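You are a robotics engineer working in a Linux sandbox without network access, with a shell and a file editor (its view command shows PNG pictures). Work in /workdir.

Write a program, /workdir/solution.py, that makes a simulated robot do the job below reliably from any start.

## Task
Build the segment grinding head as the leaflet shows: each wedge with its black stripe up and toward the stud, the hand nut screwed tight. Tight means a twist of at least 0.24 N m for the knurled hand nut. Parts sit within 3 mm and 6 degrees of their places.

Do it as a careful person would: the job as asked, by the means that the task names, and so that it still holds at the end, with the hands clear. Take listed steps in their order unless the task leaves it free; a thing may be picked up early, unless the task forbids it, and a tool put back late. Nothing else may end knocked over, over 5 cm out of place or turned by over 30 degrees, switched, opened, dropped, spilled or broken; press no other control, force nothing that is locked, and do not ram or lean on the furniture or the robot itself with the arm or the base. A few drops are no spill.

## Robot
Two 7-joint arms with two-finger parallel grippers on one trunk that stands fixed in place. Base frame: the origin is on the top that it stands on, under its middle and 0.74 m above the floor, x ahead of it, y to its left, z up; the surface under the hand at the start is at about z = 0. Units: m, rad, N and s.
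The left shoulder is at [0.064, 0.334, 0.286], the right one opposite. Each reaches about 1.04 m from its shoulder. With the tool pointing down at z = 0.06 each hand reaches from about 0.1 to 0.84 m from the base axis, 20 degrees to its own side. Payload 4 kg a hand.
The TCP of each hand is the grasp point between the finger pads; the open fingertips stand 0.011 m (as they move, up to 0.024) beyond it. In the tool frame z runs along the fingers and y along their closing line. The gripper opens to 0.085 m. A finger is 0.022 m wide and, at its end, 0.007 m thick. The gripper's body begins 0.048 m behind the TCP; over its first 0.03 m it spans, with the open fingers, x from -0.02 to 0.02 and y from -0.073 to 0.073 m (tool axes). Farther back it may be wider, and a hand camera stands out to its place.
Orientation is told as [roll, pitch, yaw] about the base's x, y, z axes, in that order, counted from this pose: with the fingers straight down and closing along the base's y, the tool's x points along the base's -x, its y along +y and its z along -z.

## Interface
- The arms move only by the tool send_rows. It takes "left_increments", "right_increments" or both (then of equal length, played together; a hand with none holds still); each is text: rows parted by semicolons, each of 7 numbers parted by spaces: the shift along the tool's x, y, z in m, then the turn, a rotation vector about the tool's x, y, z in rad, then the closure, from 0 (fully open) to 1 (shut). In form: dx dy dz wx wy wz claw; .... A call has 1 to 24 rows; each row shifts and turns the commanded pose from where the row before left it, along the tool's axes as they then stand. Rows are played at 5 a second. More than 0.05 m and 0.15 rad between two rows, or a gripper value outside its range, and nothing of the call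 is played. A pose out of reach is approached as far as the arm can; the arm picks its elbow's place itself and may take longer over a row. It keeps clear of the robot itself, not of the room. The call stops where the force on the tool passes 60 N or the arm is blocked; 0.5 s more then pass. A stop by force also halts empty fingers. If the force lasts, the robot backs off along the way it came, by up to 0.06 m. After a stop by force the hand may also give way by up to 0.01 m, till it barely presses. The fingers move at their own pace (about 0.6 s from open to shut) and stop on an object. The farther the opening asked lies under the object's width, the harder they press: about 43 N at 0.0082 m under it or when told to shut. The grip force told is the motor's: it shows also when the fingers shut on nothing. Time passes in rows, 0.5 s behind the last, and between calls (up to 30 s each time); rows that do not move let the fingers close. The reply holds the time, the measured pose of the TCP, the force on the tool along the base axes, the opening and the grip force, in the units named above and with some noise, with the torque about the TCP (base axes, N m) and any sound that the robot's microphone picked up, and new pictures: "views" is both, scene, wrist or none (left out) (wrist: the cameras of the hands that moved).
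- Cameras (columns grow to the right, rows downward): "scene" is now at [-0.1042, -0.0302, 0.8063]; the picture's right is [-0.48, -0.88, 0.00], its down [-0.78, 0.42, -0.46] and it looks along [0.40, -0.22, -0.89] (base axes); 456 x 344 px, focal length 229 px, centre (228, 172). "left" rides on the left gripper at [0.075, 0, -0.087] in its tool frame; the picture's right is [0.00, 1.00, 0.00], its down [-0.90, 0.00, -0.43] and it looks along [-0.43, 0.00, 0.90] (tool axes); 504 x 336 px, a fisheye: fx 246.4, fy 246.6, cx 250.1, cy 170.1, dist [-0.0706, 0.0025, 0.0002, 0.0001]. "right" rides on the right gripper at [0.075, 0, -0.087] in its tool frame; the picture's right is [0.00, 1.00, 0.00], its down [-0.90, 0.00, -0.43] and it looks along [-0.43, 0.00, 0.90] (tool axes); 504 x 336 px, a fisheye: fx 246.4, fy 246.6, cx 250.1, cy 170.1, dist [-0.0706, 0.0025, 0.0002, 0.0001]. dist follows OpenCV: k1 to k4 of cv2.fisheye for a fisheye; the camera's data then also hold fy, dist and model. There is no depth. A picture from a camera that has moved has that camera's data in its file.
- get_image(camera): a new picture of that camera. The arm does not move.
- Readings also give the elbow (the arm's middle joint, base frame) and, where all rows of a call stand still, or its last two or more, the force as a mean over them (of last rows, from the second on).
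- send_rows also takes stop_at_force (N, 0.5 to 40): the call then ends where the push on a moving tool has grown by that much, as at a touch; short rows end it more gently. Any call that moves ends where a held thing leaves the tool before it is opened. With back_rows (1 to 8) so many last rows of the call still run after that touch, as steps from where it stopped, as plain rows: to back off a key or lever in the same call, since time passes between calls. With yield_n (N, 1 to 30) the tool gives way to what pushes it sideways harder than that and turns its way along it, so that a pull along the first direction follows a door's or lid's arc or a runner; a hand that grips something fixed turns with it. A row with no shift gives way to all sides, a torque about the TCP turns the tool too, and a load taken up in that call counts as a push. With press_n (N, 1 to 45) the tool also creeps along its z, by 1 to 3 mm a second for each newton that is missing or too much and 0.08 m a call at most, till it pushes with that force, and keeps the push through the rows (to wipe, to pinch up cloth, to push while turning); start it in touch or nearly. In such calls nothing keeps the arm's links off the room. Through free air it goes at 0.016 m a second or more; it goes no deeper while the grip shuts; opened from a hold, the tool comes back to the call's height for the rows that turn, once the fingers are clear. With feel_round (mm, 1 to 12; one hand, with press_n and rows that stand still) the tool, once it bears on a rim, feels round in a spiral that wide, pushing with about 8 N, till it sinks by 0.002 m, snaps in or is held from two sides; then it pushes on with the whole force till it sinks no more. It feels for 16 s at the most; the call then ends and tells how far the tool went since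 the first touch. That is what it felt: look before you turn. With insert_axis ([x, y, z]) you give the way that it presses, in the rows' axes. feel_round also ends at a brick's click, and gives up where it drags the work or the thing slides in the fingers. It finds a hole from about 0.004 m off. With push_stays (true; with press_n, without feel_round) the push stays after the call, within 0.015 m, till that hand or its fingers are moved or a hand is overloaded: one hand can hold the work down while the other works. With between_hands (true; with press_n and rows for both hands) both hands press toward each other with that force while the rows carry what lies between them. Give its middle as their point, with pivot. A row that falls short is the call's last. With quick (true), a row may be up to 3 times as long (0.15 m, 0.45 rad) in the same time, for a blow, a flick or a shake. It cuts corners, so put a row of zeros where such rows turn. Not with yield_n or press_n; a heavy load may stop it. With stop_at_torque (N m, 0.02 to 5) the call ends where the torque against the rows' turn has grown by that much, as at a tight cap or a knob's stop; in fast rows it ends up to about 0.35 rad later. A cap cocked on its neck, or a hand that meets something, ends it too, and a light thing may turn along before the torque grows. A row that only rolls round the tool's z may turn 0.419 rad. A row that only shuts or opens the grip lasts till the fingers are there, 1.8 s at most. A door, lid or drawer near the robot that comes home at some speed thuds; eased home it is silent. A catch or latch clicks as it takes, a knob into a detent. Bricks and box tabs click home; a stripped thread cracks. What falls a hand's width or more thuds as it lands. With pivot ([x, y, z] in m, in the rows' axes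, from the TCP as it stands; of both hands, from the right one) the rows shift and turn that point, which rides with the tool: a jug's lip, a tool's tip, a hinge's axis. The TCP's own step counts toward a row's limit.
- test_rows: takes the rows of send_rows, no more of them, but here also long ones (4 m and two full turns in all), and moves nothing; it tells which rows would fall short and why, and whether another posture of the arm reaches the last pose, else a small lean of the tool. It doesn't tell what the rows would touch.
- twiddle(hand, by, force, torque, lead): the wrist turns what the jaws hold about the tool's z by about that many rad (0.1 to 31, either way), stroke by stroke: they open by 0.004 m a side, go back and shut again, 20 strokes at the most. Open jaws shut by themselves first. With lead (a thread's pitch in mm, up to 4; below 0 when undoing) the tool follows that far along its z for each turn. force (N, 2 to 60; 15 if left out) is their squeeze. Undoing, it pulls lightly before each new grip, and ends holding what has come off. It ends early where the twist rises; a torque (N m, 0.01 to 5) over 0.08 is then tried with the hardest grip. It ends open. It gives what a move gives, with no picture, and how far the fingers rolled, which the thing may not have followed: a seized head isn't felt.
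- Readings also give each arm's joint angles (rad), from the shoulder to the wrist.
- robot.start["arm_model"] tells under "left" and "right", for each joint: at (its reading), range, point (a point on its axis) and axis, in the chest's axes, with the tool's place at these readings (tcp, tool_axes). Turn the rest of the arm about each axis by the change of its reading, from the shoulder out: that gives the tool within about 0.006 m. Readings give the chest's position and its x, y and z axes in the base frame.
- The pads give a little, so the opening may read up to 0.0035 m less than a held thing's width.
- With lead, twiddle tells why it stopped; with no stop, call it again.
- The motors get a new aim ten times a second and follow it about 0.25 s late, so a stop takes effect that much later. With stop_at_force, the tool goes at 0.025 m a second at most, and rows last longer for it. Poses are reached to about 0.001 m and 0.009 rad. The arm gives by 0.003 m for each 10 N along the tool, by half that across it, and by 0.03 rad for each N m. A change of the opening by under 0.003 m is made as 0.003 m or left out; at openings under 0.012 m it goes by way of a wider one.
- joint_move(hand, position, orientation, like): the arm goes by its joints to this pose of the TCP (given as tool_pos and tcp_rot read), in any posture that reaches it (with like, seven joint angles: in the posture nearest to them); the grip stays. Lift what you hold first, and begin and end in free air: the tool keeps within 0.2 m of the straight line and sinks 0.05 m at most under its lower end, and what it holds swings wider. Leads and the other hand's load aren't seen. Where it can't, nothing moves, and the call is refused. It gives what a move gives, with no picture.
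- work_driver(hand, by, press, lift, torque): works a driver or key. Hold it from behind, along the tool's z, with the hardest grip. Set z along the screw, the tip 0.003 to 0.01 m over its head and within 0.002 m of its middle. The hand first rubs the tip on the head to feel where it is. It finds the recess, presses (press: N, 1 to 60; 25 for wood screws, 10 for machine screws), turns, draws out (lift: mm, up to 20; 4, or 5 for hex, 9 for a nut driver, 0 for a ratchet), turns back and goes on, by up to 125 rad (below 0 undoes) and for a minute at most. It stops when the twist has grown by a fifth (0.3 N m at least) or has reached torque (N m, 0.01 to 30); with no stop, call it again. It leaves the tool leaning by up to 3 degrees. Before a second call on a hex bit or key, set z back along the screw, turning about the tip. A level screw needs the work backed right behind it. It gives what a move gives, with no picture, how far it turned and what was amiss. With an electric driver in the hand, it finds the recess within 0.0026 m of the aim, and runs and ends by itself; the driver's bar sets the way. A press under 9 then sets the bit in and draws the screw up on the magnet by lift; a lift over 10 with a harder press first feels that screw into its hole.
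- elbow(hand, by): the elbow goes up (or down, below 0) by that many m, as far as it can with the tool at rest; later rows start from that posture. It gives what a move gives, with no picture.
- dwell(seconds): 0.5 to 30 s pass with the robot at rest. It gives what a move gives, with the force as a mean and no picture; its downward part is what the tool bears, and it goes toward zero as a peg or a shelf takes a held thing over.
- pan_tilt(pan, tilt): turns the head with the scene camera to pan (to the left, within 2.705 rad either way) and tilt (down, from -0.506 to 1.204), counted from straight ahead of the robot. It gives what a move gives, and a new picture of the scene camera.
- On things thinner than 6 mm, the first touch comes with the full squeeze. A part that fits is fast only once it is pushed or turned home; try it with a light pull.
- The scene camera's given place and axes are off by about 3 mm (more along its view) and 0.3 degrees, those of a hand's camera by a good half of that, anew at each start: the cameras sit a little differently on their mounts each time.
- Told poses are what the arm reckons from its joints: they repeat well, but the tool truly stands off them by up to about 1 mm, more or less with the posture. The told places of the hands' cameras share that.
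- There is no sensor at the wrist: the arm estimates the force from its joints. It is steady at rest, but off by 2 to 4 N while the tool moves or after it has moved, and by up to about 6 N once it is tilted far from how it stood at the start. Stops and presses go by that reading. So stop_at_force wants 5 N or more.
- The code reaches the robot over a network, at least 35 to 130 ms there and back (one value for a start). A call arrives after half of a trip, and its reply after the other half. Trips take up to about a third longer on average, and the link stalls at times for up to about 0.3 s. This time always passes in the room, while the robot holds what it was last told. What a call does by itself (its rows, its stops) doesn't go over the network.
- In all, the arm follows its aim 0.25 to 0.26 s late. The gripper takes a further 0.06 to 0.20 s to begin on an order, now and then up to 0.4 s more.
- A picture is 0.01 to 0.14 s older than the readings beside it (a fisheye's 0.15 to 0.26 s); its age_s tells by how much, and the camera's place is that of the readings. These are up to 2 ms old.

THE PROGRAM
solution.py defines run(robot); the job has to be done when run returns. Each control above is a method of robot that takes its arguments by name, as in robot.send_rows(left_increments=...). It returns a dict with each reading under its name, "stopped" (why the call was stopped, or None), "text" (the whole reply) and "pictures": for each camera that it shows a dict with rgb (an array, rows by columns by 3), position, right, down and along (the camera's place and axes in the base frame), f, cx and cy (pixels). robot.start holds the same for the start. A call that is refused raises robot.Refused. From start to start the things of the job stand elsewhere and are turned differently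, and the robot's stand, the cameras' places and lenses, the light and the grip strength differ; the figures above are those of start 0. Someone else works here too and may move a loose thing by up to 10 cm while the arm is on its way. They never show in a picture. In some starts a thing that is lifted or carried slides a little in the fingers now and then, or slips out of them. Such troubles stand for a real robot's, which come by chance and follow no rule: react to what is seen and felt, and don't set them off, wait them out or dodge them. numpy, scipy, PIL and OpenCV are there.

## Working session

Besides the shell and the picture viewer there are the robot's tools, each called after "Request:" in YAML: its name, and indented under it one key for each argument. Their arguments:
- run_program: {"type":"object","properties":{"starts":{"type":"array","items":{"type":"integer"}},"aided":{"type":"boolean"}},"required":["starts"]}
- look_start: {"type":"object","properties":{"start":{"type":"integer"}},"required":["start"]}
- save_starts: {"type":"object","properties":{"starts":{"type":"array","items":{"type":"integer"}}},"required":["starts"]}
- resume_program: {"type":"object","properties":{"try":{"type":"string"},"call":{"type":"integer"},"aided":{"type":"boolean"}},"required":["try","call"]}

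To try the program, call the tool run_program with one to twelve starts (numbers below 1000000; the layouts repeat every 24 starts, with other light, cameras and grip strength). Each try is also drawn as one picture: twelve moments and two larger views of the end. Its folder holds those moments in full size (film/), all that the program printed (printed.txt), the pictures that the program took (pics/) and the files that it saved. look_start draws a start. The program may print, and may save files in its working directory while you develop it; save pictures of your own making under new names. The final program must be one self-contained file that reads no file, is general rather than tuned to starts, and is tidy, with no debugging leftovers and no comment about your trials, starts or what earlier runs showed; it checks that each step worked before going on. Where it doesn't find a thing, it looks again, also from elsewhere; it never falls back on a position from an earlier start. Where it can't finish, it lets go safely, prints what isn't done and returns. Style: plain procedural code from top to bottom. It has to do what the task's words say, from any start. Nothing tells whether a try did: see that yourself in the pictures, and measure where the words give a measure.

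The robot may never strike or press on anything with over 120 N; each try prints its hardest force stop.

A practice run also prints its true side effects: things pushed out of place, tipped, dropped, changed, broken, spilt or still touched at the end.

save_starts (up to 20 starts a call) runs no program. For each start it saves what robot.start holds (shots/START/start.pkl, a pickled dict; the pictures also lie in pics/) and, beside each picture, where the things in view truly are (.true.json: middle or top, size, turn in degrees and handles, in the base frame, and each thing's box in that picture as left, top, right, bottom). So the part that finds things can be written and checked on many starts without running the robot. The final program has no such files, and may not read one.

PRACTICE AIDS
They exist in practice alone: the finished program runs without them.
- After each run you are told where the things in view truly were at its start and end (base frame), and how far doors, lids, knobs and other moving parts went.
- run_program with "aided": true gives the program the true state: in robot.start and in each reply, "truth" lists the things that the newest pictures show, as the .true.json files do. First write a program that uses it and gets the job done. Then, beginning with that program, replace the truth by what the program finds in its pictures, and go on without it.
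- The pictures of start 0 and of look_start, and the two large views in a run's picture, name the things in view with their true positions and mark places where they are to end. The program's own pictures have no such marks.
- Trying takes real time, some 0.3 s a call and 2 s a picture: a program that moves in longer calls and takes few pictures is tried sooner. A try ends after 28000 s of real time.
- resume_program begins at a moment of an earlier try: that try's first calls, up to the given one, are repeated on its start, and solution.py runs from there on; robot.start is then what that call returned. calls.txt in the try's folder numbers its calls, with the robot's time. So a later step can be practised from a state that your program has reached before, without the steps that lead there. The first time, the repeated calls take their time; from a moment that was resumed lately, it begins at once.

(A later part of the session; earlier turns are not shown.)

```bash
cd /workdir; cat src/c_see.py src/d_shape.py
```

```text
# ---------------------------------------------------------------- pictures

HALF_PIXEL = 0.6


def grey_of(rgb):
    """The colour that grey things have in a picture."""
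    pixels = rgb[::3, ::3].reshape(-1, 3).astype(float)
    pixels = pixels[(pixels.sum(1) > 180) & (pixels.max(1) < 245)]
    shares = pixels / pixels.mean(1, keepdims=True)
    grey = np.median(shares, 0)
    for _ in range(3):
        off = np.abs(shares - grey).sum(1)
        grey = np.median(shares[off <= np.quantile(off, 0.5)], 0)
    return grey


def pixel_rays(raw):
    rows, columns = np.indices(raw["rgb"].shape[:2])
    x, y = (columns + HALF_PIXEL - raw["cx"]) / raw["f"], (rows + HALF_PIXEL - raw["cy"]) / raw.get("fy", raw["f"])
    radius = np.hypot(x, y) + 1e-9
    angle = np.arctan(radius)
    if raw.get("model") == "fisheye":
        for _ in range(12):
            angle = radius / np.polyval([*raw["dist"][::-1], 1], angle ** 2)
    return np.stack([x / radius * np.sin(angle), y / radius * np.sin(angle), np.cos(angle)], -1)


def sort_colours(rgb):
    """Masks of the pixels that could show each material."""
    log = np.log(rgb + 4)
    red, yellow, light = log[..., 0] - log[..., 1], log[..., 1] - log[..., 2], log.mean(-1)
    brighter, wider = (light - np.log(cv2.medianBlur(np.clip(rgb, 0, 255).astype(np.uint8), size) + 4.0).mean(-1) for size in (61, 121))
    lit = rgb.max(-1) > 22
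    plain = (np.abs(red) < 0.11) & (np.abs(yellow) < 0.22)
    cream = plain & (yellow > 0.9 * red) & (yellow + 0.15 * np.maximum(brighter, -0.1) > 0.06)
    return {"pink": lit & (red > 0.15) & (np.abs(yellow) < 0.5 * red),
            "wood": lit & (red > 0.11) & (yellow > 0.7 * red) & (yellow < 2.1 * red),
            "brass": lit & (yellow > 0.22) & (yellow > 2.0 * red) & (red > -0.12),
            "blue": lit & (red < -0.18) & (yellow < -0.1),
            "cream": ndimage.binary_fill_holes(ndimage.binary_opening(cream, np.ones((3, 3)))),
            "black": (np.abs(red) < 0.2) & (np.abs(yellow) < 0.22) & (np.minimum(brighter, wider) < -0.25),
            "grey": plain}


def develop(camera, raw):
    """A picture with its colours balanced and sorted, and with where the robot stood."""
    if camera not in CAMERAS:
        CAMERAS[camera] = {"greys": [], "mount": np.eye(4), "rays": pixel_rays(raw)}
    lens = CAMERAS[camera]
    if len(lens["greys"]) < 5:
        lens["greys"].append(grey_of(raw["rgb"]))
    rgb = (raw["rgb"] / np.median(lens["greys"], 0)).astype(np.float32)
    soft = cv2.GaussianBlur(rgb, (0, 0), 0.7)
    axes = np.stack([raw["right"], raw["down"], raw["along"]], 1)
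    view = {"camera": camera, "told": pose(raw["position"], Rotation.from_matrix(axes).as_matrix()), "rgb": soft,
            "colours": sort_colours(soft),
            "focal": np.array([raw["f"], raw.get("fy", raw["f"])]), "centre": np.array([raw["cx"], raw["cy"]]) - HALF_PIXEL,
            "dist": raw["dist"] if raw.get("model") == "fisheye" else None,
            "arms": [s for hand in HANDS for s in arm_solids(hand)[:2 if hand == camera else 4]],
            "clear": np.ones(soft.shape[:2], bool)}
    if camera in HANDS:
        view["tool"] = tool(camera)
        view["clear"] = (lens["rays"][..., 2] > 0.56) & ~finger_mask(view, width(camera))
    return view


def camera_pose(view):
    return view["told"] @ CAMERAS[view["camera"]]["mount"]


def project(view, points, camera=None):
    camera = camera_pose(view) if camera is None else camera
    local = (points - camera[:3, 3]) @ camera[:3, :3]
    radius = np.hypot(local[..., 0], local[..., 1]) + 1e-12
    angle = np.arctan2(radius, local[..., 2])
    if view["dist"] is None:
        out = np.tan(np.minimum(angle, 1.5))
    else:
        out = angle * np.polyval([*view["dist"][::-1], 1], np.minimum(angle, 1.5) ** 2)
    return view["centre"] + view["focal"] * local[..., :2] * (out / radius)[..., None]


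def sample(image, pixels, smooth=cv2.INTER_LINEAR):
    """An image's values at any array of pixel positions; zero outside it."""
    flat = pixels.reshape(-1, 2).astype(np.float32)
    padded = np.resize(flat, (-(-len(flat) // 1000), 1000, 2))
    values = cv2.remap(image.astype(np.float32, copy=False), padded, None, smooth)
    return values.reshape((-1,) + image.shape[2:])[:len(flat)].reshape(pixels.shape[:-1] + image.shape[2:])


def paint(mask, pixels, value=1):
    hull = cv2.convexHull(np.clip(pixels * 16, -1e5, 1e5).round().astype(np.int32))
    cv2.fillConvexPoly(mask, hull, value, cv2.LINE_8, 4)


def finger_mask(view, opening):
    """The pixels that a hand's own gripper covers."""
    mask = np.zeros(view["rgb"].shape[:2], np.uint8)
    side, tip = opening / 2, tip_length(opening)
    finger = [grid([-0.012, 0.012], [side - 0.0005, side + 0.009], [tip + 0.001, tip - 0.02, tip - 0.04]),
              np.vstack([grid([-0.015, 0.015], [side, side + 0.014], [tip - 0.005]) * [0.5, 1, 1],
                         grid([-0.015, 0.015], [side - 0.001, side + 0.016], [tip - 0.038])]),
              np.vstack([grid([-0.021, 0.021], [side - 0.001, side + 0.018], [tip - 0.04]),
                         grid([-0.021, 0.021], [side + 0.036], [tip - 0.047]),
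                         grid([-0.021, 0.021], [0.005, 0.04, 0.075], [-0.085])]),
              grid([-0.021, 0.021], [0, 0.015, 0.03], [-0.046, -0.09])]
    for corners in finger:
        for mirror in ([1, 1, 1], [1, -1, 1]):
            paint(mask, project(view, carry(view["tool"], corners * mirror)))
    return cv2.dilate(mask, np.ones((5, 5), np.uint8)) > 0


def free_range(origin, rays, solids):
    """How far each ray runs before it meets one of the solids."""
    ranges = np.full(rays.shape[:-1], 9.0)
    for solid in solids:
        centre, size = solid[0][:3, 3] - origin, norm(solid[1] + [solid[2], solid[2], 0])
        toward_it = rays @ centre > (np.sqrt(centre @ centre - size ** 2) if norm(centre) > size else -9)
        if toward_it.any():
            ranges[toward_it] = np.minimum(ranges[toward_it], ray_range(solid, origin, rays[toward_it]))
    return ranges


def unhidden(view, points, solids, slack=0.003):
    """Which points lie in the picture with none of the solids in front of them."""
    origin = camera_pose(view)[:3, 3]
    ranges = norm(points - origin)
    seen = sample(view["clear"], project(view, points)) > 0.99
    return seen & (free_range(origin, (points - origin) / ranges[..., None], solids) > ranges - slack)


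def snap(camera):
    """A new picture, taken with the arm at rest."""
    if camera in HANDS:
        rest(camera)
    return develop(camera, LINK["robot"].get_image(camera=camera)["pictures"][camera])


def view_poses(target, ranges):
    """Tool poses that show a point in the free part of the hand's picture, and their lines of sight."""
    leans = np.vstack([[0, 0, 0]] + [lean * turn(2, np.arange(8) * np.pi / 4)[:, 0] for lean in (0.22, 0.45, 0.75)])
    R = (spin(leans)[:, None] @ turn(2, np.arange(18) * np.pi / 9) @ DOWN).reshape(-1, 3, 3)
    sight = R @ [-np.sin(0.22), 0, np.cos(0.22)]
    poses = np.concatenate([pose(target - far * sight - R @ LENS, R) for far in ranges])
    return poses, np.tile(sight, (len(ranges), 1))


def look_at(hand, target, ranges, sight=-UP, side=None, gap=0.03, leave_out=(), limit=np.inf):
    """Takes a picture of a point, along about that line of sight. None if the hand can't."""
    take_turn(hand)
    ARMS[hand]["opening"] = OPEN
    poses, sights = view_poses(target, ranges)
    costs = 3 * np.arccos(np.clip(sights @ sight, -1, 1)) + np.repeat(0.3 * np.arange(len(ranges)), len(poses) // len(ranges))
    if side is not None:
        costs += 1.5 * np.arccos(np.clip(poses[:, :3, 0] @ side, -1, 1))
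    way = target - sights[:, None] * np.linspace(0.035, min(ranges), 14)[:, None]
    costs += 2.0 * (clearance(way, 0.0, obstacles(hand, leave_out)) < 0.008)
    return snap(hand) if go_to_best(hand, poses, costs, gap, limit) else None


def hands_for(point, hands=None):
    """The working hands, or the given ones; the one that gets to a point more easily first."""
    def awkward(hand):
        return abs(norm(point[:2] - ARMS[hand]["shoulder"][:2]) - 0.36) - 0.1 * (hand == LINK.get("busy"))
    return sorted(hands or WORLD["hands"], key=awkward)


# ---------------------------------------------------------------- the shapes of things

def ring(radius, z, count=24, centre=(0, 0)):
    """The corners of a level polygon whose sides touch a circle."""
    return [*centre, z] + radius / np.cos(np.pi / count) * turn(2, np.arange(count) * 2 * np.pi / count)[:, :, 0]


def drum(radius, low, high, count=24, chamfer=0.0008):
    return np.vstack([ring(radius - chamfer, low, count), ring(radius, low + chamfer, count),
                      ring(radius, high - chamfer, count), ring(radius - chamfer, high, count)])


def block(size):
    return grid(*[[-1, 1]] * 3) * size / 2


def chamfered(corners, chamfer):
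    return np.vstack([corners - np.sign(corners) * chamfer * (1 - axis) for axis in np.eye(3)])


def edge_points(a, b, normal, beside, spacing):
    """Rows of point, tangent and the normals of the two faces that meet along the edge from a to b."""
    count = int(norm(b - a) / spacing) + 1
    points = a + (b - a) * (np.arange(count)[:, None] + 0.8) / (count + 0.6)
    return np.c_[points, np.tile(np.r_[(b - a) / norm(b - a), normal, beside], (count, 1))]


def shape(pieces, marks=(), spacing=0.004):
    """The edges of convex pieces, and of closed outlines (corners, face's normal) that lie on them."""
    edges = []
    for corners in pieces:
        hull = ConvexHull(corners)
        for i, j in np.ndindex(hull.neighbors.shape):
            k = hull.neighbors[i, j]
            if k > i and hull.equations[i, :3] @ hull.equations[k, :3] < 0.9999:
                a, b = corners[np.delete(hull.simplices[i], j)]
                if norm(b - a) > 0.0012:
                    edges.append(edge_points(a, b, hull.equations[i, :3], hull.equations[k, :3], spacing))
    for corners, normal in marks:
        edges += [edge_points(a, b, normal, normal, spacing) for a, b in zip(corners, np.roll(corners, -1, 0))]
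    return np.vstack(edges)


def head_edges():
    """The rims of the head, its pockets and its holes."""
    half = np.array([[SLOT_INNER, WEDGE_SLOT], [SLOT_MIDDLE, WEDGE_SLOT], [SLOT_MIDDLE, SEGMENT_SLOT], [SLOT_OUTER, SEGMENT_SLOT]])
    pocket = np.c_[np.vstack([half * [1, -1], half[::-1]]), np.full(8, HEAD_TOP)]
    rims = [pocket @ R.T for R in POCKETS] + [ring(HEAD_RADIUS, HEAD_TOP, 96)]
    rims += [ring(HOLE_RADIUS, HEAD_TOP, 10, (0, y)) for y in (-HOLE_PITCH, HOLE_PITCH)]
    return shape([], [(rim, UP) for rim in rims], 0.005)


def describe(colour, pieces, solids, downs, marks=(), twins=(), spacing=0.004):
    """A kind of thing. It can rest with any of downs pointing down; moved by a twin, it looks nearly the same."""
    edges, corners = shape(pieces, marks, spacing), np.vstack(pieces)
    outline = np.vstack([corners, shape(pieces, [], spacing)[:, :3]])
    skin = [0]
    while len(skin) < 28:
        skin.append(norm(outline[:, None] - outline[skin]).min(1).argmax())
    return {"colour": colour, "edges": edges, "corners": corners, "skin": outline[skin], "solids": solids,
            "size": np.ptp(corners, axis=0), "twins": [np.eye(4), *twins],
            "rests": np.array([spin(lean_of(-np.array(down, float))).T for down in downs])}


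def describe_kinds():
    here, X, Y = np.eye(4), np.array([1, 0, 0]), np.array([0, 1, 0])
    flips = pose(R=np.array([turn(axis, np.pi) for axis in range(3)]))
    past_stripe = [flip @ pose([-0.0035, 0, 0]) for flip in (here, *flips)]
    foot = 0.04 * np.tan(WEDGE_SLOPE) - WEDGE_HALF
    wedge = np.vstack([grid([-WEDGE_HALF, WEDGE_HALF], [-0.015, 0.015], [0.02]), grid([foot, WEDGE_HALF], [-0.015, 0.015], [-0.02])])
    stripe = grid([-0.0072, -0.0028], [-0.013, 0.013], [0.02])[[0, 1, 3, 2]]
    holes = [ring(0.006, PLATE - 0.013, 10, (x, 0)) for x in (-HOLE_PITCH, HOLE_PITCH)] + [ring(0.0065, 0.013, 12)]
    kinds = {
        "pin": describe("grey", [np.vstack([ring(0.0046, z, 20) for z in (-0.0223, 0.0223)])], [cylinder(here, 0.005, 0.045)],
                        [-UP, X], spacing=0.007),
        "sleeve": describe("cream", [drum(0.014, -0.0065, 0.0065)], [cylinder(here, 0.014, 0.013)], [-UP, X],
                           [(ring(0.0065, z * 0.0065, 12), z * UP) for z in (1, -1)]),
        "wedge": describe("brass", [chamfered(wedge, 0.0006)], [box(here, [2 * WEDGE_HALF, 0.03, 0.04])],
                          [-UP, UP, X, Y, -Y, [-np.cos(WEDGE_SLOPE), 0, -np.sin(WEDGE_SLOPE)]], [(stripe, UP)],
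                          [*flips, *past_stripe], 0.003),
        "disc": describe("blue", [drum(0.0575, -0.013, PLATE - 0.013, 48), drum(BOSS, PLATE - 0.014, 0.013)],
                         [cylinder(pose([0, 0, PLATE / 2 - 0.013]), 0.0575, PLATE), cylinder(here, BOSS, 0.026)],
                         [-UP, UP], [(hole, UP) for hole in holes], pose(R=turn(2, np.arange(1, 12) * np.pi / 12))),
        "segment": describe("pink", [chamfered(block([0.018, 0.05, 0.085]), 0.0008)], [box(here, [0.018, 0.05, 0.085])], [-UP, X, Y]),
        "nut": describe("black", [drum(0.018, -0.0045, 0.01), drum(0.011, -0.01, -0.004)],
                        [cylinder(pose([0, 0, 0.0028]), 0.018, 0.0145), cylinder(here, 0.011, 0.02)], [-UP, UP, X],
                        [(ring(0.006, -0.01, 12), -UP)], shifted(flips[:1], 0.0055 * UP))}
    for kind, size in (("wedge rack", [0.244, 0.112, 0.018]), ("segment rack", [0.242, 0.081, 0.018])):
        kinds[kind] = describe("wood", [block(size)], [box(here, size)], [-UP], spacing=0.008)
    return kinds


POCKETS = turn(2, np.pi / 2 + np.arange(6) * np.pi / 3)
HEAD_EDGES = head_edges()
KINDS = describe_kinds()
ROUND = ("pin", "sleeve", "disc", "nut")
DARK_MARKS = {"wedge": grid([-0.0048, 0.0035], [-0.009, -0.003, 0.003, 0.009], [0.02]),
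              "nut": np.vstack([ring(0.002, -0.01, 4), ring(0.006, -0.01, 4)])}
COLOURFUL = ("wedge", "disc", "segment")


def solids_of(kind, T):
    return [(T @ place, half, radius) for place, half, radius in KINDS[kind]["solids"]]


# ---------------------------------------------------------------- fitting shapes to pictures

def edge_offsets(view, pixels, normals, reach, least=3.0):
    """Along each normal: how far off the nearest strong change of colour lies, and whether there is one."""
    steps = np.arange(-reach - 0.75, reach + 0.8, 0.25)
    profile = sample(view["rgb"], pixels[:, None] + steps[:, None] * normals[:, None], cv2.INTER_CUBIC)
    slope = norm(profile[:, 4:] - profile[:, :-4]) / np.sqrt(3)
    steps = steps[2:-2]
    before, peak, after = slope[:, :-2], slope[:, 1:-1], slope[:, 2:]
    merit = np.where((peak >= before) & (peak > after) & (peak > least), np.sqrt(peak), 0)
    merit *= np.exp(-0.5 * (steps[1:-1] / reach) ** 2)
    i, k = np.arange(len(pixels)), merit.argmax(1)
    bend = np.minimum(before[i, k] - 2 * peak[i, k] + after[i, k], -1e-6)
    return steps[k + 1] + np.clip(0.125 * (before[i, k] - after[i, k]) / bend, -0.25, 0.25), merit[i, k] > 0


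def picture_normals(view, points, tangents, camera):
    pixels = project(view, points, camera)
    along = project(view, points + 1e-4 * tangents, camera) - pixels
    along /= norm(along)[:, None] + 1e-12
    return pixels, np.c_[along[:, 1], -along[:, 0]]


def shown_edges(view, edges, T, solids):
    """The edges of a shape at T that a picture should show."""
    sight = carry(inverse(T), camera_pose(view)[None, :3, 3]) - edges[:, :3]
    sight /= norm(sight)[:, None]
    a, b = (edges[:, 6:9] * sight).sum(1), (edges[:, 9:] * sight).sum(1)
    bend = (edges[:, 6:9] * edges[:, 9:]).sum(1)
    outline, inner = edges[a * b < 0], edges[(np.minimum(a, b) > 0.12) & ((bend < 0.85) | (bend > 0.9999))]
    if len(outline) and len(inner):
        apart = cKDTree(project(view, carry(T, outline[:, :3]))).query(project(view, carry(T, inner[:, :3])))[0]
        inner = inner[apart > 2.2]
    edges = np.vstack([outline, inner])
    return edges[unhidden(view, carry(T, edges[:, :3]), solids)] if len(edges) else edges


def nudged(T, x):
    """A pose shifted and turned along its own axes."""
    return T @ pose(x[:3], spin(x[3:6]))


def refine(views, shown, placing, count, prior, reaches):
    """Finds the count numbers x for which placing(x, view), a shape's and a camera's pose, best explains the edges.

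    prior(x) tells in standard deviations how far x is from what is known otherwise.
    Also gives, for each view, how well each edge point is met (0 to 1).
    """
    def misses(x):
        seen = [project(view, carry(T, points), camera) for view, points, _, _ in matches for T, camera in [placing(x, view)]]
        return np.concatenate([((p - target) * normals).sum(1) for p, (_, _, target, normals) in zip(seen, matches)] + [prior(x)])

    x = np.zeros(count)
    for reach in reaches:
        matches, found = [], []
        for view, edges in zip(views, shown):
            T, camera = placing(x, view)
            pixels, normals = picture_normals(view, carry(T, edges[:, :3]), edges[:, 3:6] @ T[:3, :3].T, camera)
            offsets, there = edge_offsets(view, pixels, normals, reach)
            matches.append((view, edges[:, :3], pixels + offsets[:, None] * normals, normals))
            found.append(there)
        found = np.concatenate(found)
        miss = misses(x)
        slopes = np.stack([misses(x + step) - miss for step in 1e-5 * np.eye(count)], 1) / 1e-5
        step, weights = np.zeros(count), np.ones(len(miss))
        for _ in range(4):
            weights[:len(found)] = found / (1 + ((miss + slopes @ step)[:len(found)] / (0.25 * reach)) ** 2)
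            step = -np.linalg.solve((slopes.T * weights) @ slopes + np.eye(count), (slopes.T * weights) @ miss)
        x = x + step
    met = found * np.exp(-((miss + slopes @ step)[:len(found)] / 0.8) ** 2)
    return x, np.split(met, np.cumsum([len(edges) for edges in shown])[:-1])


def fit_shape(views, edges, T, prior, reaches, solids=()):
    """The pose near T at which a shape meets the pictures' edges, and how well it does (0 to 1)."""
    shown = [(view, shown_edges(view, edges, T, [*view["arms"], *solids])) for view in views]
    shown = [pair for pair in shown if len(pair[1]) > 5]
    if not shown:
        return T, 0.0
    x, met = refine(*zip(*shown), lambda x, view: (nudged(T, x), camera_pose(view)), 6, lambda x: prior(nudged(T, x)), reaches)
    return nudged(T, x), np.concatenate(met).mean()


def near(T, spread, axes=np.eye(3)):
    """A prior: the pose lies within about these spreads of T, along and about the axes."""
    def prior(found):
        R = found[:3, :3] @ T[:3, :3].T
        turned = np.array([R[2, 1] - R[1, 2], R[0, 2] - R[2, 0], R[1, 0] - R[0, 1]]) / 2
        return np.r_[(found[:3, 3] - T[:3, 3]) @ axes, turned @ axes] / spread
    return prior


# ---------------------------------------------------------------- finding the head

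def top_map(view, image, frame, half, cell, height):
    """An image as it lies on a level plane; rows run along the frame's x, columns along its y."""
    x, y = (np.arange(-round(h / cell), round(h / cell) + 1) * cell for h in half)
    points = carry(frame, grid(x, y, [height]))
    return sample(image, project(view, points).reshape(len(x), len(y), 2))


def guess_benches(views):
    """Bench frames that would put the two wooden racks where the pictures show wood."""
    middle, cell, half = pose([0.3, 0, 0]), 0.01, (0.7, 1.2)
    wood = np.max([top_map(v, v["colours"]["wood"] & v["clear"], middle, half, cell, 0.015) for v in views], 0)
    wood = cv2.GaussianBlur(wood, (0, 0), 2)
    guesses = []
    for yaw in np.radians(np.arange(-80, 81, 4)):
        local = grid(*[np.arange(-35, 36) * cell] * 2, [0]) @ turn(2, yaw)
        racks = (np.abs(local[:, 0]) < 0.125) & (np.abs(np.abs(local[:, 1]) - 0.205) < 0.045)
        score = cv2.filter2D(wood, -1, (racks / racks.sum()).reshape(71, 71), borderType=cv2.BORDER_CONSTANT)
        for i, j in np.argwhere((score == ndimage.maximum_filter(score, 21)) & (score > 0.08)):
            guesses.append((score[i, j], middle @ pose([i * cell - half[0], j * cell - half[1], 0], turn(2, yaw))))
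    kept = []
    for _, bench in sorted(guesses, key=lambda guess: -guess[0]):
        if all(difference(bench, known)[0] > 0.12 for known in kept):
            kept.append(bench)
    return kept


def match_head(view, bench):
    """The frame near bench at which the head's rims best meet the picture's edges, and how well (0 to 1)."""
    cell, half = 0.001, 0.2
    grey = top_map(view, np.log(view["rgb"].mean(-1) + 20), bench, (half, half), cell, HEAD_TOP)
    slope = cv2.Sobel(grey, cv2.CV_32F, 0, 1) + 1j * cv2.Sobel(grey, cv2.CV_32F, 1, 0)
    field = slope ** 2 / (np.abs(slope) ** 2 + 0.1 ** 2)
    points, tangents = HEAD_EDGES[:, :3], HEAD_EDGES[:, 3:6]
    best = (-1, bench)
    for yaw in np.radians(np.arange(-29, 30, 2)):
        R = turn(2, yaw)
        cells, along = np.round(points @ R.T / cell).astype(int) + 100, tangents @ R.T
        stamp = np.zeros((201, 201), complex)
        stamp[cells[:, 0], cells[:, 1]] = -(along[:, 0] + 1j * along[:, 1]) ** 2 / len(points)
        score = sum(cv2.matchTemplate(part(field).astype(np.float32), part(stamp).astype(np.float32), cv2.TM_CCORR)
                    for part in (np.real, np.imag))
        i, j = np.unravel_index(score.argmax(), score.shape)
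        if score[i, j] > best[0]:
            best = (score[i, j], bench @ pose([(i + 100) * cell - half, (j + 100) * cell - half, 0], R))
    return best[1], best[0]


def find_leaflet(views):
    """Finds where the leaflet's foot stands: there its outline has paper on the inside and none on the outside."""
    def outline(margin):
        half = LEAFLET_WIDTH / 2 + margin
        return carry(EASEL, np.vstack([grid([0], [-half, half], np.linspace(0.02, 0.2, 12)), grid([0], np.linspace(-0.2, 0.2, 12), [-margin])]))

    feet = grid(np.arange(0.14, 0.24, 0.006), np.arange(-0.2, 0.2, 0.004), [0])
    points = carry(WORLD["bench"] @ pose(feet), np.vstack([outline(-0.006), outline(0.006)]))
    total, weight = 0, 10
    for view in views:
        inside, outside = np.split(sample(np.log(view["rgb"][..., 0] + 20), project(view, points)), 2, 1)
        seen = np.logical_and(*np.split(unhidden(view, points, view["arms"] + trunk_solids()), 2, 1))
        total, weight = total + (seen * np.clip(inside - outside, -0.3, 0.3)).sum(1), weight + seen.sum(1)
    WORLD["leaflet"] = feet[np.argmax(total / weight)]


def calibrate(hand):
    """Pictures the head from all round, to learn its place and how the hand's camera sits on its mount."""
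    views = []
    for k in range(4):
        middle = WORLD["bench"][:3, 3] + HEAD_TOP * UP
        side = turn(2, polar(hand, pose(middle))[0] + (k - 1.5) * np.pi / 2)[:, 0]
        view = look_at(hand, middle, [0.31, 0.36] if k % 2 == 0 else [0.21, 0.25, 0.3], side=side, limit=4)
        if view is None:
            continue
        if not views:
            bench, score = match_head(view, WORLD["bench"])
            if score < 0.3:
                continue
            WORLD["bench"] = bench
        views.append(view)
    if len(views) < 2:
        return False
    bench = WORLD["bench"]
    spread = np.array([0.02, 0.02, 1e-5, 1e-5, 1e-5, 0.1, 6e-4, 6e-4, 8e-4, 5e-4, 5e-4, 5e-4])
    shown = [shown_edges(view, HEAD_EDGES, bench, []) for view in views]
    x, met = refine(views, shown, lambda x, view: (nudged(bench, x), nudged(view["told"], x[6:])), 12,
                    lambda x: x / spread, [5, 4, 3, 3, 2, 2, 1.5])
    if np.concatenate(met).mean() < 0.35:
        return False
    WORLD["bench"], CAMERAS[hand]["mount"] = nudged(bench, x), nudged(np.eye(4), x[6:])
    WORLD["views"] += views
    return True


def find_head(views):
    """Finds the head, turning the scene camera if need be, and calibrates the hands that can reach it."""
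    for pan in (None, -0.7, 0.0, 0.7):
        if pan is not None:
            LINK["now"] = LINK["robot"].pan_tilt(pan=pan, tilt=1.0)
            views = [snap("scene")] + views
        matches = [match_head(views[0], bench) for bench in guess_benches(views)[:3]]
        for bench, score in sorted(matches, key=lambda match: -match[1]):
            if score > 0.25:
                WORLD["bench"] = bench
                find_leaflet(views)
                hands = [hand for hand in HANDS if norm(bench[:2, 3] - ARMS[hand]["shoulder"][:2]) < 0.65]
                WORLD["hands"] = [hand for hand in hands if calibrate(hand)]
                if WORLD["hands"]:
                    return True
    return False
```

```bash
cd /workdir; cat src/e_find.py
```

```text
# ---------------------------------------------------------------- finding the parts

def range_image(view, solids):
    camera = camera_pose(view)
    rays = CAMERAS[view["camera"]]["rays"][1::3, 1::3] @ camera[:3, :3].T
    ranges = cv2.resize(free_range(camera[:3, 3], rays, solids), view["clear"].shape[::-1], interpolation=cv2.INTER_NEAREST)
    return cv2.erode(ranges, np.ones((3, 3)))


def clues_for(kind, views, leave_out=()):
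    """Per view and pixel: how surely it shows a new thing of this kind, whether it tells anything, and the free range."""
    colour, clues = KINDS[kind]["colour"], []
    alike = [part for part in WORLD["parts"] if part["pose"] is not None and KINDS[part["kind"]]["colour"] == colour]
    solids = head_solids() + part_solids([*leave_out, *alike])
    for view in views:
        ranges = range_image(view, solids + [box(pose([0, 0, -0.51]), [4, 4, 1])])
        if "backdrop" not in view:
            view["backdrop"] = range_image(view, backdrop_solids() + trunk_solids() + view["arms"])
        tells = (view["clear"] & (ranges < view["backdrop"])).astype(np.uint8)
        for part in alike:
            if not any(part is p for p in leave_out):
                paint(tells, project(view, carry(part["pose"], KINDS[part["kind"]]["corners"] * 1.04)), 0)
        shows = cv2.GaussianBlur(view["colours"][colour].astype(np.float32), (0, 0), 0.8)
        clues.append((view, np.dstack([shows * tells, tells, ranges]).astype(np.float32)))
    return clues


def votes(clues, points):
    """In how many views each point shows the colour, and in how many it could."""
    counts = np.zeros(points.shape[:-1] + (2,))
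    for view, clue in clues:
        values = sample(clue, project(view, points))
        counts += values[..., :2] * (norm(points - camera_pose(view)[:3, 3]) < values[..., 2] + 0.002)[..., None]
    return counts[..., 0], counts[..., 1]


def filling(kind, clues, poses):
    """How well things at these poses stay within the coloured pixels (0 to 1)."""
    skin = KINDS[kind]["skin"]
    hits, chances = votes(clues, carry(poses, skin * (1 - 0.003 / KINDS[kind]["size"])))
    return ((hits + 0.25) / (chances + 0.4)).mean(-1)


def lowest(kind, poses):
    return carry(poses, KINDS[kind]["corners"])[..., 2].min(-1)


def guess_poses(kind, clues, seed):
    """Poses of a thing round a seed point that fill the colour well: one for each way to rest, and some leaning ones."""
    random, rests, reach = np.random.default_rng(0), KINDS[kind]["rests"], KINDS[kind]["size"].max() / 2
    leans = np.arange(len(rests) + 2 * (KINDS[kind]["colour"] != "wood")) >= len(rests)
    count = (len(leans), 360)
    R = np.concatenate([np.repeat(rests[:, None], count[1], 1), spin(random.normal(0, 2, (leans.sum(), count[1], 3)))])
    poses = pose(seed + random.uniform(-0.8, 0.8, count + (3,)) * reach, turn(2, random.uniform(0, 2 * np.pi, count)) @ R)
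    poses[:, ::2, 2, 3] -= lowest(kind, poses[:, ::2])
    for scale in (0.3, 0.2, 0.14, 0.09, 0.06, 0.035, 0.02, 0):
        poses[..., 2, 3] -= np.minimum(lowest(kind, poses), 0)
        scores = filling(kind, clues, poses)
        best = np.take_along_axis(poses, np.argsort(-scores)[:, :8, None, None], 1)
        noise = random.normal(0, scale, (len(leans), 128, 6)) * (np.arange(128) >= 8)[:, None]
        noise[~leans, :, 3:5] = 0
        poses = np.tile(best, (1, 16, 1, 1))
        poses = pose(poses[..., :3, 3] + noise[..., :3] * reach * [0.7, 0.7, 0.35], spin(1.5 * noise[..., 3:]) @ poses[..., :3, :3])
    scores, kept = scores.max(1), []
    for i in np.argsort(-scores - 0.02 * ~leans):
        skin = carry(poses[i, 0], KINDS[kind]["skin"])
        unlike = all(np.min([distance(solid, skin) for solid in solids_of(kind, T)], 0).max() > 0.003 for T in kept)
        if unlike and scores[i] > max(scores.max() - 0.08, 0.5):
            kept.append(poses[i, 0])
    return kept


def rested(kind, T):
    """The pose T, set level and down on the table where it nearly is so, and the spreads that then remain."""
    downs = KINDS[kind]["rests"][:, 2] @ T[:3, :3].T
    if kind in ROUND:
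        flat = T[:3, 2] * UP @ UP * T[:3, 2] - UP
        downs = np.array([T[:3, 2] * np.sign(T[2, 2]), -flat / (norm(flat) + 1e-9)])
    up = downs[np.abs(downs[:, 2]).argmax() if kind == "segment" else downs[:, 2].argmax()]
    if abs(up[2]) < np.cos(0.12):
        return T, np.array([0.004, 0.004, 0.004, 0.2, 0.2, 0.2])
    T = pose(T[:3, 3], spin(-lean_of(up * np.sign(up[2]))) @ T[:3, :3])
    if lowest(kind, T) > 0.004:
        return T, np.array([0.004, 0.004, 0.004, 0.004, 0.004, 0.2])
    return shifted(T, -lowest(kind, T) * UP), np.array([0.004, 0.004, 1e-4, 0.001, 0.001, 0.2])


def mark_contrast(kind, views, T, solids):
    """How much darker than the face round it a wedge's stripe or the nut's hole looks (-1 to 1); 0 if it isn't seen."""
    points, contrasts = carry(T, DARK_MARKS[kind]), [0.0]
    for view in views:
        sight = camera_pose(view)[:3, 3] - points[0]
        if sight @ T[:3, 2] * np.sign(DARK_MARKS[kind][0, 2]) > 0.3 * norm(sight):
            mark, plain = np.log(sample(view["rgb"][..., 0], project(view, points)) + 4).reshape(2, 4)
            contrasts += list((plain - mark)[unhidden(view, points, solids + view["arms"]).reshape(2, 4).all(0)])
    return np.clip(2 * np.mean(contrasts), -1, 1)


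def own_solids(kind, T):
    """What of a stepped part can hide its own edges."""
    return [(place, half - [0, 0, 0.001], radius - 0.001) for place, half, radius in solids_of(kind, T) if kind in ("disc", "nut")]


def fit_thing(kind, views, T, prior, reaches, solids):
    T, met = fit_shape(views, KINDS[kind]["edges"], T, prior, reaches, solids + own_solids(kind, T))
    if kind in DARK_MARKS:
        contrast = mark_contrast(kind, views, T, solids)
        met *= 0.8 + 0.2 * contrast if kind == "wedge" else 1 + 0.6 * contrast
    return T, met


def settle(kind, views, T, solids):
    """Fits a thing's edges, starting at T and at its twins. Gives the best pose and how well it fits."""
    starts = [rested(kind, T @ twin) for twin in KINDS[kind]["twins"]]
    fits = [fit_thing(kind, views, start, near(start, spread), [3, 2], solids) for start, spread in starts]
    start, spread = rested(kind, max(fits, key=lambda fit: fit[1])[0])
    T, met = fit_thing(kind, views, start, near(start, spread), [2, 1.5, 1.5], solids)
    return T, met * (0.93 if spread[3] > 0.1 else 1)


def refuted(point):
    """Whether a close look has shown that there is no part at this point."""
    return any(norm(point - mirage) < 0.008 for mirage in WORLD["mirages"])


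def best_clues(clues, point, count):
    """The clues of the nearest views that show a point."""
    costs = [norm(camera_pose(view)[:3, 3] - point) + 1 - votes([(view, clue)], point + block([0.02] * 3))[1].mean() for view, clue in clues]
    return [clues[i] for i in np.argsort(costs)[:count] if costs[i] < 1.3]


def identify(kind, clues, seed, hunches=()):
    """The pose of the thing at a seed point, and how credible it is."""
    clues = best_clues(clues, seed, 6)
    views, solids = [view for view, _ in clues], trunk_solids() + bench_solids() + part_solids()
    massive = trunk_solids() + backdrop_solids() + part_solids() + [cylinder(WORLD["bench"], HEAD_RADIUS, 2 * POCKET_FLOOR)]
    best = (None, 0.0)
    for guess in [*hunches, *guess_poses(kind, clues, seed)] if len(clues) > 1 else []:
        T, met = settle(kind, views, guess, solids)
        score = met * filling(kind, clues, T)
        if score > best[1] and not refuted(T[:3, 3]) and clearance(carry(T, KINDS[kind]["skin"] * 0.5), 0.0, massive) > -0.009:
            best = (T, score)
    return best


def spot(kind, views, low, high):
    """Gives poses to the missing things of a kind that the views show between two corners on the bench."""
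    if kind == "pin":
        return spot_pins(views, low, high)
    cell = 0.005 if KINDS[kind]["size"].min() < 0.02 and KINDS[kind]["size"].max() < 0.05 else 0.008
    axes = [np.arange(a, b, cell) for a, b in zip(low, high)] + [np.arange(0.006, 0.095, 0.01)]
    points = carry(WORLD["bench"], grid(*axes)).reshape(*map(len, axes), 3)
    likely = np.ones(points.shape[:-1])
    blur = np.sort(KINDS[kind]["size"])[1] / 4 / cell
    for part in missing(kind):
        clues, open_cells = clues_for(kind, views), likely > 0.45
        hits, chances = votes(clues, points[open_cells])
        likely[open_cells], likely[~open_cells] = hits / (chances + 0.8), 0
        merit, around = (ndimage.gaussian_filter(likely * (likely > 0.45), [k * blur, k * blur, 0.4]) for k in (1, 4))
        merit, found = merit * (merit > 0.15) * (1 - around) ** 2, []
        while len(found) < 10 and merit.max() > 0 and not any(score > 0.55 for _, score in found):
            seed = points[np.unravel_index(merit.argmax(), merit.shape)]
            merit[norm(points - seed) < 0.012 + KINDS[kind]["size"].max() / 3] = 0
            found.append(identify(kind, clues, seed))
        T, score = max(found + [(None, 0.0)], key=lambda fit: fit[1])
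        if score < 0.3:
            return
        part.update(pose=T, sure=score > 0.4 and abs(lowest(kind, T)) < 1e-4 and rested(kind, T)[1][3] < 0.1, examined=False)


def level_field(views, frame, half, height, solids, feature):
    """The mean of a feature of the views' colours on a level plane, per millimetre."""
    x, y = (np.arange(-round(h / 0.001), round(h / 0.001) + 1) * 0.001 for h in half)
    coarse = carry(frame, grid(x[::4], y[::4], [height]))
    total, weight = np.zeros((len(x), len(y)), np.float32), 0
    for view in views:
        seen = unhidden(view, coarse, solids + view["arms"]) * np.clip(0.38 / norm(coarse - camera_pose(view)[:3, 3]), 0, 1) ** 4
        if seen.max() > 0.3:
            seen = cv2.resize(seen.reshape(len(x[::4]), -1).astype(np.float32), (len(y), len(x)))
            total = total + seen * feature(top_map(view, np.log(view["rgb"] + 20), frame, half, 0.001, height))
            weight = weight + seen
    return total / np.maximum(weight, min(len(views), 2.5))


def edges_in(log):
    """Edges, as complex numbers of twice their angle."""
    slope = cv2.Sobel(log, cv2.CV_32F, 0, 1) + 1j * cv2.Sobel(log, cv2.CV_32F, 1, 0)
    return (slope ** 2).mean(-1) / ((np.abs(slope) ** 2).mean(-1) + 0.15 ** 2)


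def gleams_in(log):
    """Narrow grey things that are brighter than what lies on both sides of them."""
    streak = cv2.morphologyEx(log[..., 2], cv2.MORPH_TOPHAT, cv2.getStructuringElement(cv2.MORPH_ELLIPSE, (11, 11)))
    return cv2.GaussianBlur(streak ** 2 / (streak ** 2 + 0.15 ** 2) * (np.ptp(log, axis=-1) < 0.15), (0, 0), 1.2)


def mean_at(field, points):
    """For each place of a field: its mean at these points round that place."""
    (rows, columns), padded = field.shape, np.pad(field, 35)
    return sum(padded[i:i + rows, j:j + columns] for i, j in np.round(points[:, :2] / 0.001).astype(int) + 35) / len(points)


def match_ends(field):
    """How well each place of an edge field shows the round end of a standing pin."""
    arc = grid([0.0046], [-0.001, 0, 0.001], [0])
    met = [mean_at((field * np.exp(-2j * angle)).real, arc @ turn(2, angle).T) for angle in np.arange(8) * np.pi / 4]
    return [np.exp(np.log(np.clip(met, 0.05, 1)).mean(0))], [np.eye(3)]


def match_bars(field):
    """For each heading, how well each place of a gleam field shows a streak as long as a pin."""
    headings, scores = turn(2, np.arange(36) * np.pi / 36), []
    for R in headings:
        *thirds, before, after = (mean_at(field, grid(x + np.array([-0.004, 0, 0.004]), [0], [0]) @ R.T) for x in (-0.016, 0, 0.016, -0.029, 0.029))
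        beside = mean_at(field, grid([-0.015, 0, 0.015], [-0.007, 0.007], [0]) @ R.T)
        scores.append((np.min(thirds, 0) + np.mean(thirds, 0) - np.maximum(before, after) - beside) / 2)
    return scores, headings @ turn(1, np.pi / 2)


def guess_pins(views, low, high, solids):
    """Pins mirror what is round them. Standing ones are told by their round end, lying ones by their gleam."""
    frame, half = WORLD["bench"] @ pose([*(np.add(low, high) / 2), 0]), np.subtract(high, low) / 2
    guesses = []
    for ground, holes in ((0, []), (0.018, [0.006]), (HEAD_TOP, [PIN_TOP - 0.045, POCKET_FLOOR])):
        ways = [(foot + 0.0225, foot + 0.045, edges_in, match_ends) for foot in [ground, *holes]]
        for middle, height, feature, match in ways + [(ground + 0.005, ground + 0.009, gleams_in, match_bars)]:
            scores, turns = match(level_field(views, frame, half, height, solids, feature))
            best, which = np.max(scores, 0), np.argmax(scores, 0)
            for i, j in np.argwhere((best == ndimage.maximum_filter(best, 15)) & (best > 0.2)):
                T = frame @ pose([*((np.array([i, j]) - np.array(best.shape) // 2) * 0.001), middle], turns[which[i, j]])
                drop = free_range(T[:3, 3] * [1, 1, 0] + UP, -UP[None], solids)[0]
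                if abs(1 - min(drop, 1) - ground) < 0.004:
                    guesses.append((best[i, j], T))
    return sorted(guesses, key=lambda guess: -guess[0])


def find_pins(views, low, high):
    """The poses of pins between two corners on the bench, and how credible each is; the best first. Those in holes are likelier."""
    solids, found = trunk_solids() + bench_solids() + part_solids(), []
    for score, T in guess_pins(views, low, high, solids)[:60]:
        if T[2, 2] > 0.9:
            some = sorted(views, key=lambda view: difference(view["told"], T)[0])[:6]
            end, foot = carry(T, [[0, 0, 0.0225]]), lowest("pin", T)
            grey = np.concatenate([sample(view["colours"]["grey"], project(view, end))[unhidden(view, end, solids)] for view in some])
            T, met = fit_thing("pin", some, T, near(T, [0.002, 0.002, 3e-4, 0.01, 0.01, 0.1]), [2, 1.5, 1.5], solids)
            likely = 1.7 if 0.003 < foot < 0.01 or place_of("pin", T) is not None else 0.6 if foot > 0.03 else 1
            score *= met * likely * (grey.sum() > 0.6 * len(grey))
        else:
            score **= 3
        if not refuted(T[:3, 3]):
            found.append((T, score))
    return sorted(found, key=lambda fit: -fit[1])


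def spot_pins(views, low, high):
    for T, score in find_pins(views, low, high) if missing("pin") else []:
        if missing("pin") and score > 0.15 and clearance(carry(T, KINDS["pin"]["skin"]), 0.0, solids_for(loose("pin"))) > 0:
            missing("pin")[0].update(pose=T, sure=score > 0.35 and T[2, 2] > 0.9, examined=False)


def survey(rows=(-0.17, 0.11), columns=(-0.36, -0.18, 0.0, 0.2, 0.4)):
    """Pictures the bench from above."""
    points = carry(WORLD["bench"], [[x, y, 0.02] for k, y in enumerate(columns) for x in rows[::1 - 2 * (k % 2)]])
    views = []
    for point in points[::-1] if LINK["busy"] == "left" else points:
        for hand in hands_for(point):
            view = look_at(hand, point, [0.33, 0.38, 0.44], limit=4)
            if view is not None:
                views.append(view)
                break
    return views


def look_round(point, ranges, count=3, leave_out=()):
    """Pictures of a point from several sides."""
    views = []
    for hand in hands_for(point):
        for R in turn(2, polar(hand, pose(point))[0] + np.pi / 2 + 2 * np.pi * np.arange(count) / count):
            view = look_at(hand, point, ranges, R @ [np.sin(0.4), 0, -np.cos(0.4)], leave_out=leave_out, limit=4.5)
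            if view is not None and all(difference(view["told"], known["told"])[0] > 0.03 for known in views):
                views.append(view)
        if len(views) > 1:
            break
    return views


# ---------------------------------------------------------------- keeping track of the parts

COUNTS = {"wedge rack": 1, "segment rack": 1, "disc": 1, "segment": 6, "wedge": 6, "sleeve": 1, "nut": 1, "pin": 2}


def parts_of(kind):
    return [part for part in WORLD["parts"] if part["kind"] == kind]


def missing(kind):
    return [part for part in parts_of(kind) if part["pose"] is None]


def loose(kind):
    return [part for part in parts_of(kind) if part["pose"] is not None and part["place"] is None]


def bench_point(point):
    return carry(inverse(WORLD["bench"]), point[None])[0, :2]


def spot_all(views):
    for kind in list(COUNTS)[:-1]:
        spot(kind, views, [-0.34, 0.1 if kind == "segment rack" else -0.48], [0.3, -0.1 if kind == "wedge rack" else 0.48])
    for rack in loose("wedge rack"):
        middle = bench_point(rack["pose"][:3, 3])
        spot("pin", views, middle - [0.15, 0.09], middle + [0.15, 0.09])


def take_stock():
    """Finds the racks and all parts. The pins are first looked for on the wedges' rack."""
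    WORLD["parts"] = [{"kind": kind, "pose": None, "place": None, "last": None, "sure": True, "examined": False, "tried": [], "cleared": 0}
                      for kind, count in COUNTS.items() for _ in range(count)]
    views = WORLD.pop("views") + survey()
    find_leaflet(views)
    spot_all(views)
    if any(missing(kind) for kind in COUNTS):
        spot_all(views + survey((-0.27, -0.05, 0.16), (-0.42, -0.27, -0.09, 0.1, 0.3)))
    WORLD["floor"] = 0


def examine(part):
    """Looks at a part closely from three sides and finds its pose anew."""
    kind, hunch, point = part["kind"], part["pose"], part["pose"][:3, 3]
    views = look_round(point, [0.17, 0.21, 0.26, 0.32], leave_out=[part])
    forget(part, point)
    if kind == "pin":
        T, score = [*find_pins(views, bench_point(point) - 0.04, bench_point(point) + 0.04), (None, 0)][0]
    else:
        T, score = identify(kind, clues_for(kind, views), point, [hunch])
    if score > {"pin": 0.17, "nut": 0.33}.get(kind, 0.25):
        part.update(pose=T, sure=True, examined=True)
    else:
        WORLD["mirages"].append(point)


def recover(kind, views, middle, reach):
    """Spots missing parts on the bench round a point and examines doubtful finds, till there are no more."""
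    for _ in range(4):
        lost = missing(kind)
        spot(kind, views, *np.clip([middle - reach, middle + reach], [-0.45, -0.7], [0.3, 0.65]))
        doubtful = [part for part in lost if part["pose"] is not None and not part["sure"]]
        for part in doubtful:
            examine(part)
            part["last"] = None
        if not doubtful or not missing(kind):
            return


def search(kind, everywhere):
    """Looks for the missing parts of a kind round where they were last, and then, if asked, everywhere."""
    views = []
    for part in missing(kind):
        if part["pose"] is None and part["last"] is not None:
            point, part["last"] = part["last"], None
            views += look_round(point + 0.02 * UP, [0.26, 0.31, 0.38])
            recover(kind, views, bench_point(point), 0.2)
    for plan in ((), ((-0.32, -0.07, 0.18), (-0.55, -0.3, -0.09, 0.1, 0.3, 0.5))):
        if everywhere and missing(kind):
            WORLD["mirages"].clear()
            views += survey(*plan)
            recover(kind, views, np.zeros(2), 1)


def colour_share(view, kind, poses, solids=()):
    """For poses of a part: the share of its skin that the picture can show, and of that the share in its colour."""
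    points = carry(poses, KINDS[kind]["skin"] * (1 - 0.004 / KINDS[kind]["size"]))
    seen = unhidden(view, points, solids)
    shows = sample(view["colours"][KINDS[kind]["colour"]], project(view, points))
    return seen.mean(-1), ((shows * seen).sum(-1) + 0.5) / (seen.sum(-1) + 1)


def review(view):
    """Doubts the loose parts that a picture should show but doesn't."""
    for part in loose("wedge") + loose("segment") + loose("disc"):
        solids = trunk_solids() + bench_solids() + part_solids([part]) + view["arms"]
        seen, coloured = colour_share(view, part["kind"], part["pose"], solids)
        if seen > 0.8 and coloured < 0.2 and difference(part["pose"], view["told"])[0] < 0.3:
            forget(part, part["pose"][:3, 3])


def confirm(part, view):
    """Refits a loose part in a close picture. Tells whether it lies where it was thought to.

    One picture can't tell that of a lying pin, which has to have been examined instead.
    """
    kind, solids = part["kind"], trunk_solids() + bench_solids() + part_solids([part])
    if kind == "pin" and abs(part["pose"][2, 2]) < 0.5:
        return part["examined"]
    start, spread = rested(kind, part["pose"])
    T, met = fit_thing(kind, [view], start, near(start, np.minimum(spread, [0.002, 0.002, 1e-4, 0.01, 0.01, 0.05])), [3, 2, 1.5], solids)
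    if kind not in ("pin", "nut"):
        met *= colour_share(view, kind, T, solids)[1]
    off, turned = difference(T, start)
    if met < (0.12 if part["examined"] else 0.25) or off > 0.004 or turned > 0.15:
        return False
    if kind == "wedge" and mark_contrast(kind, [view], T, solids) < -0.1:
        return False
    part["pose"] = T
    return True
```

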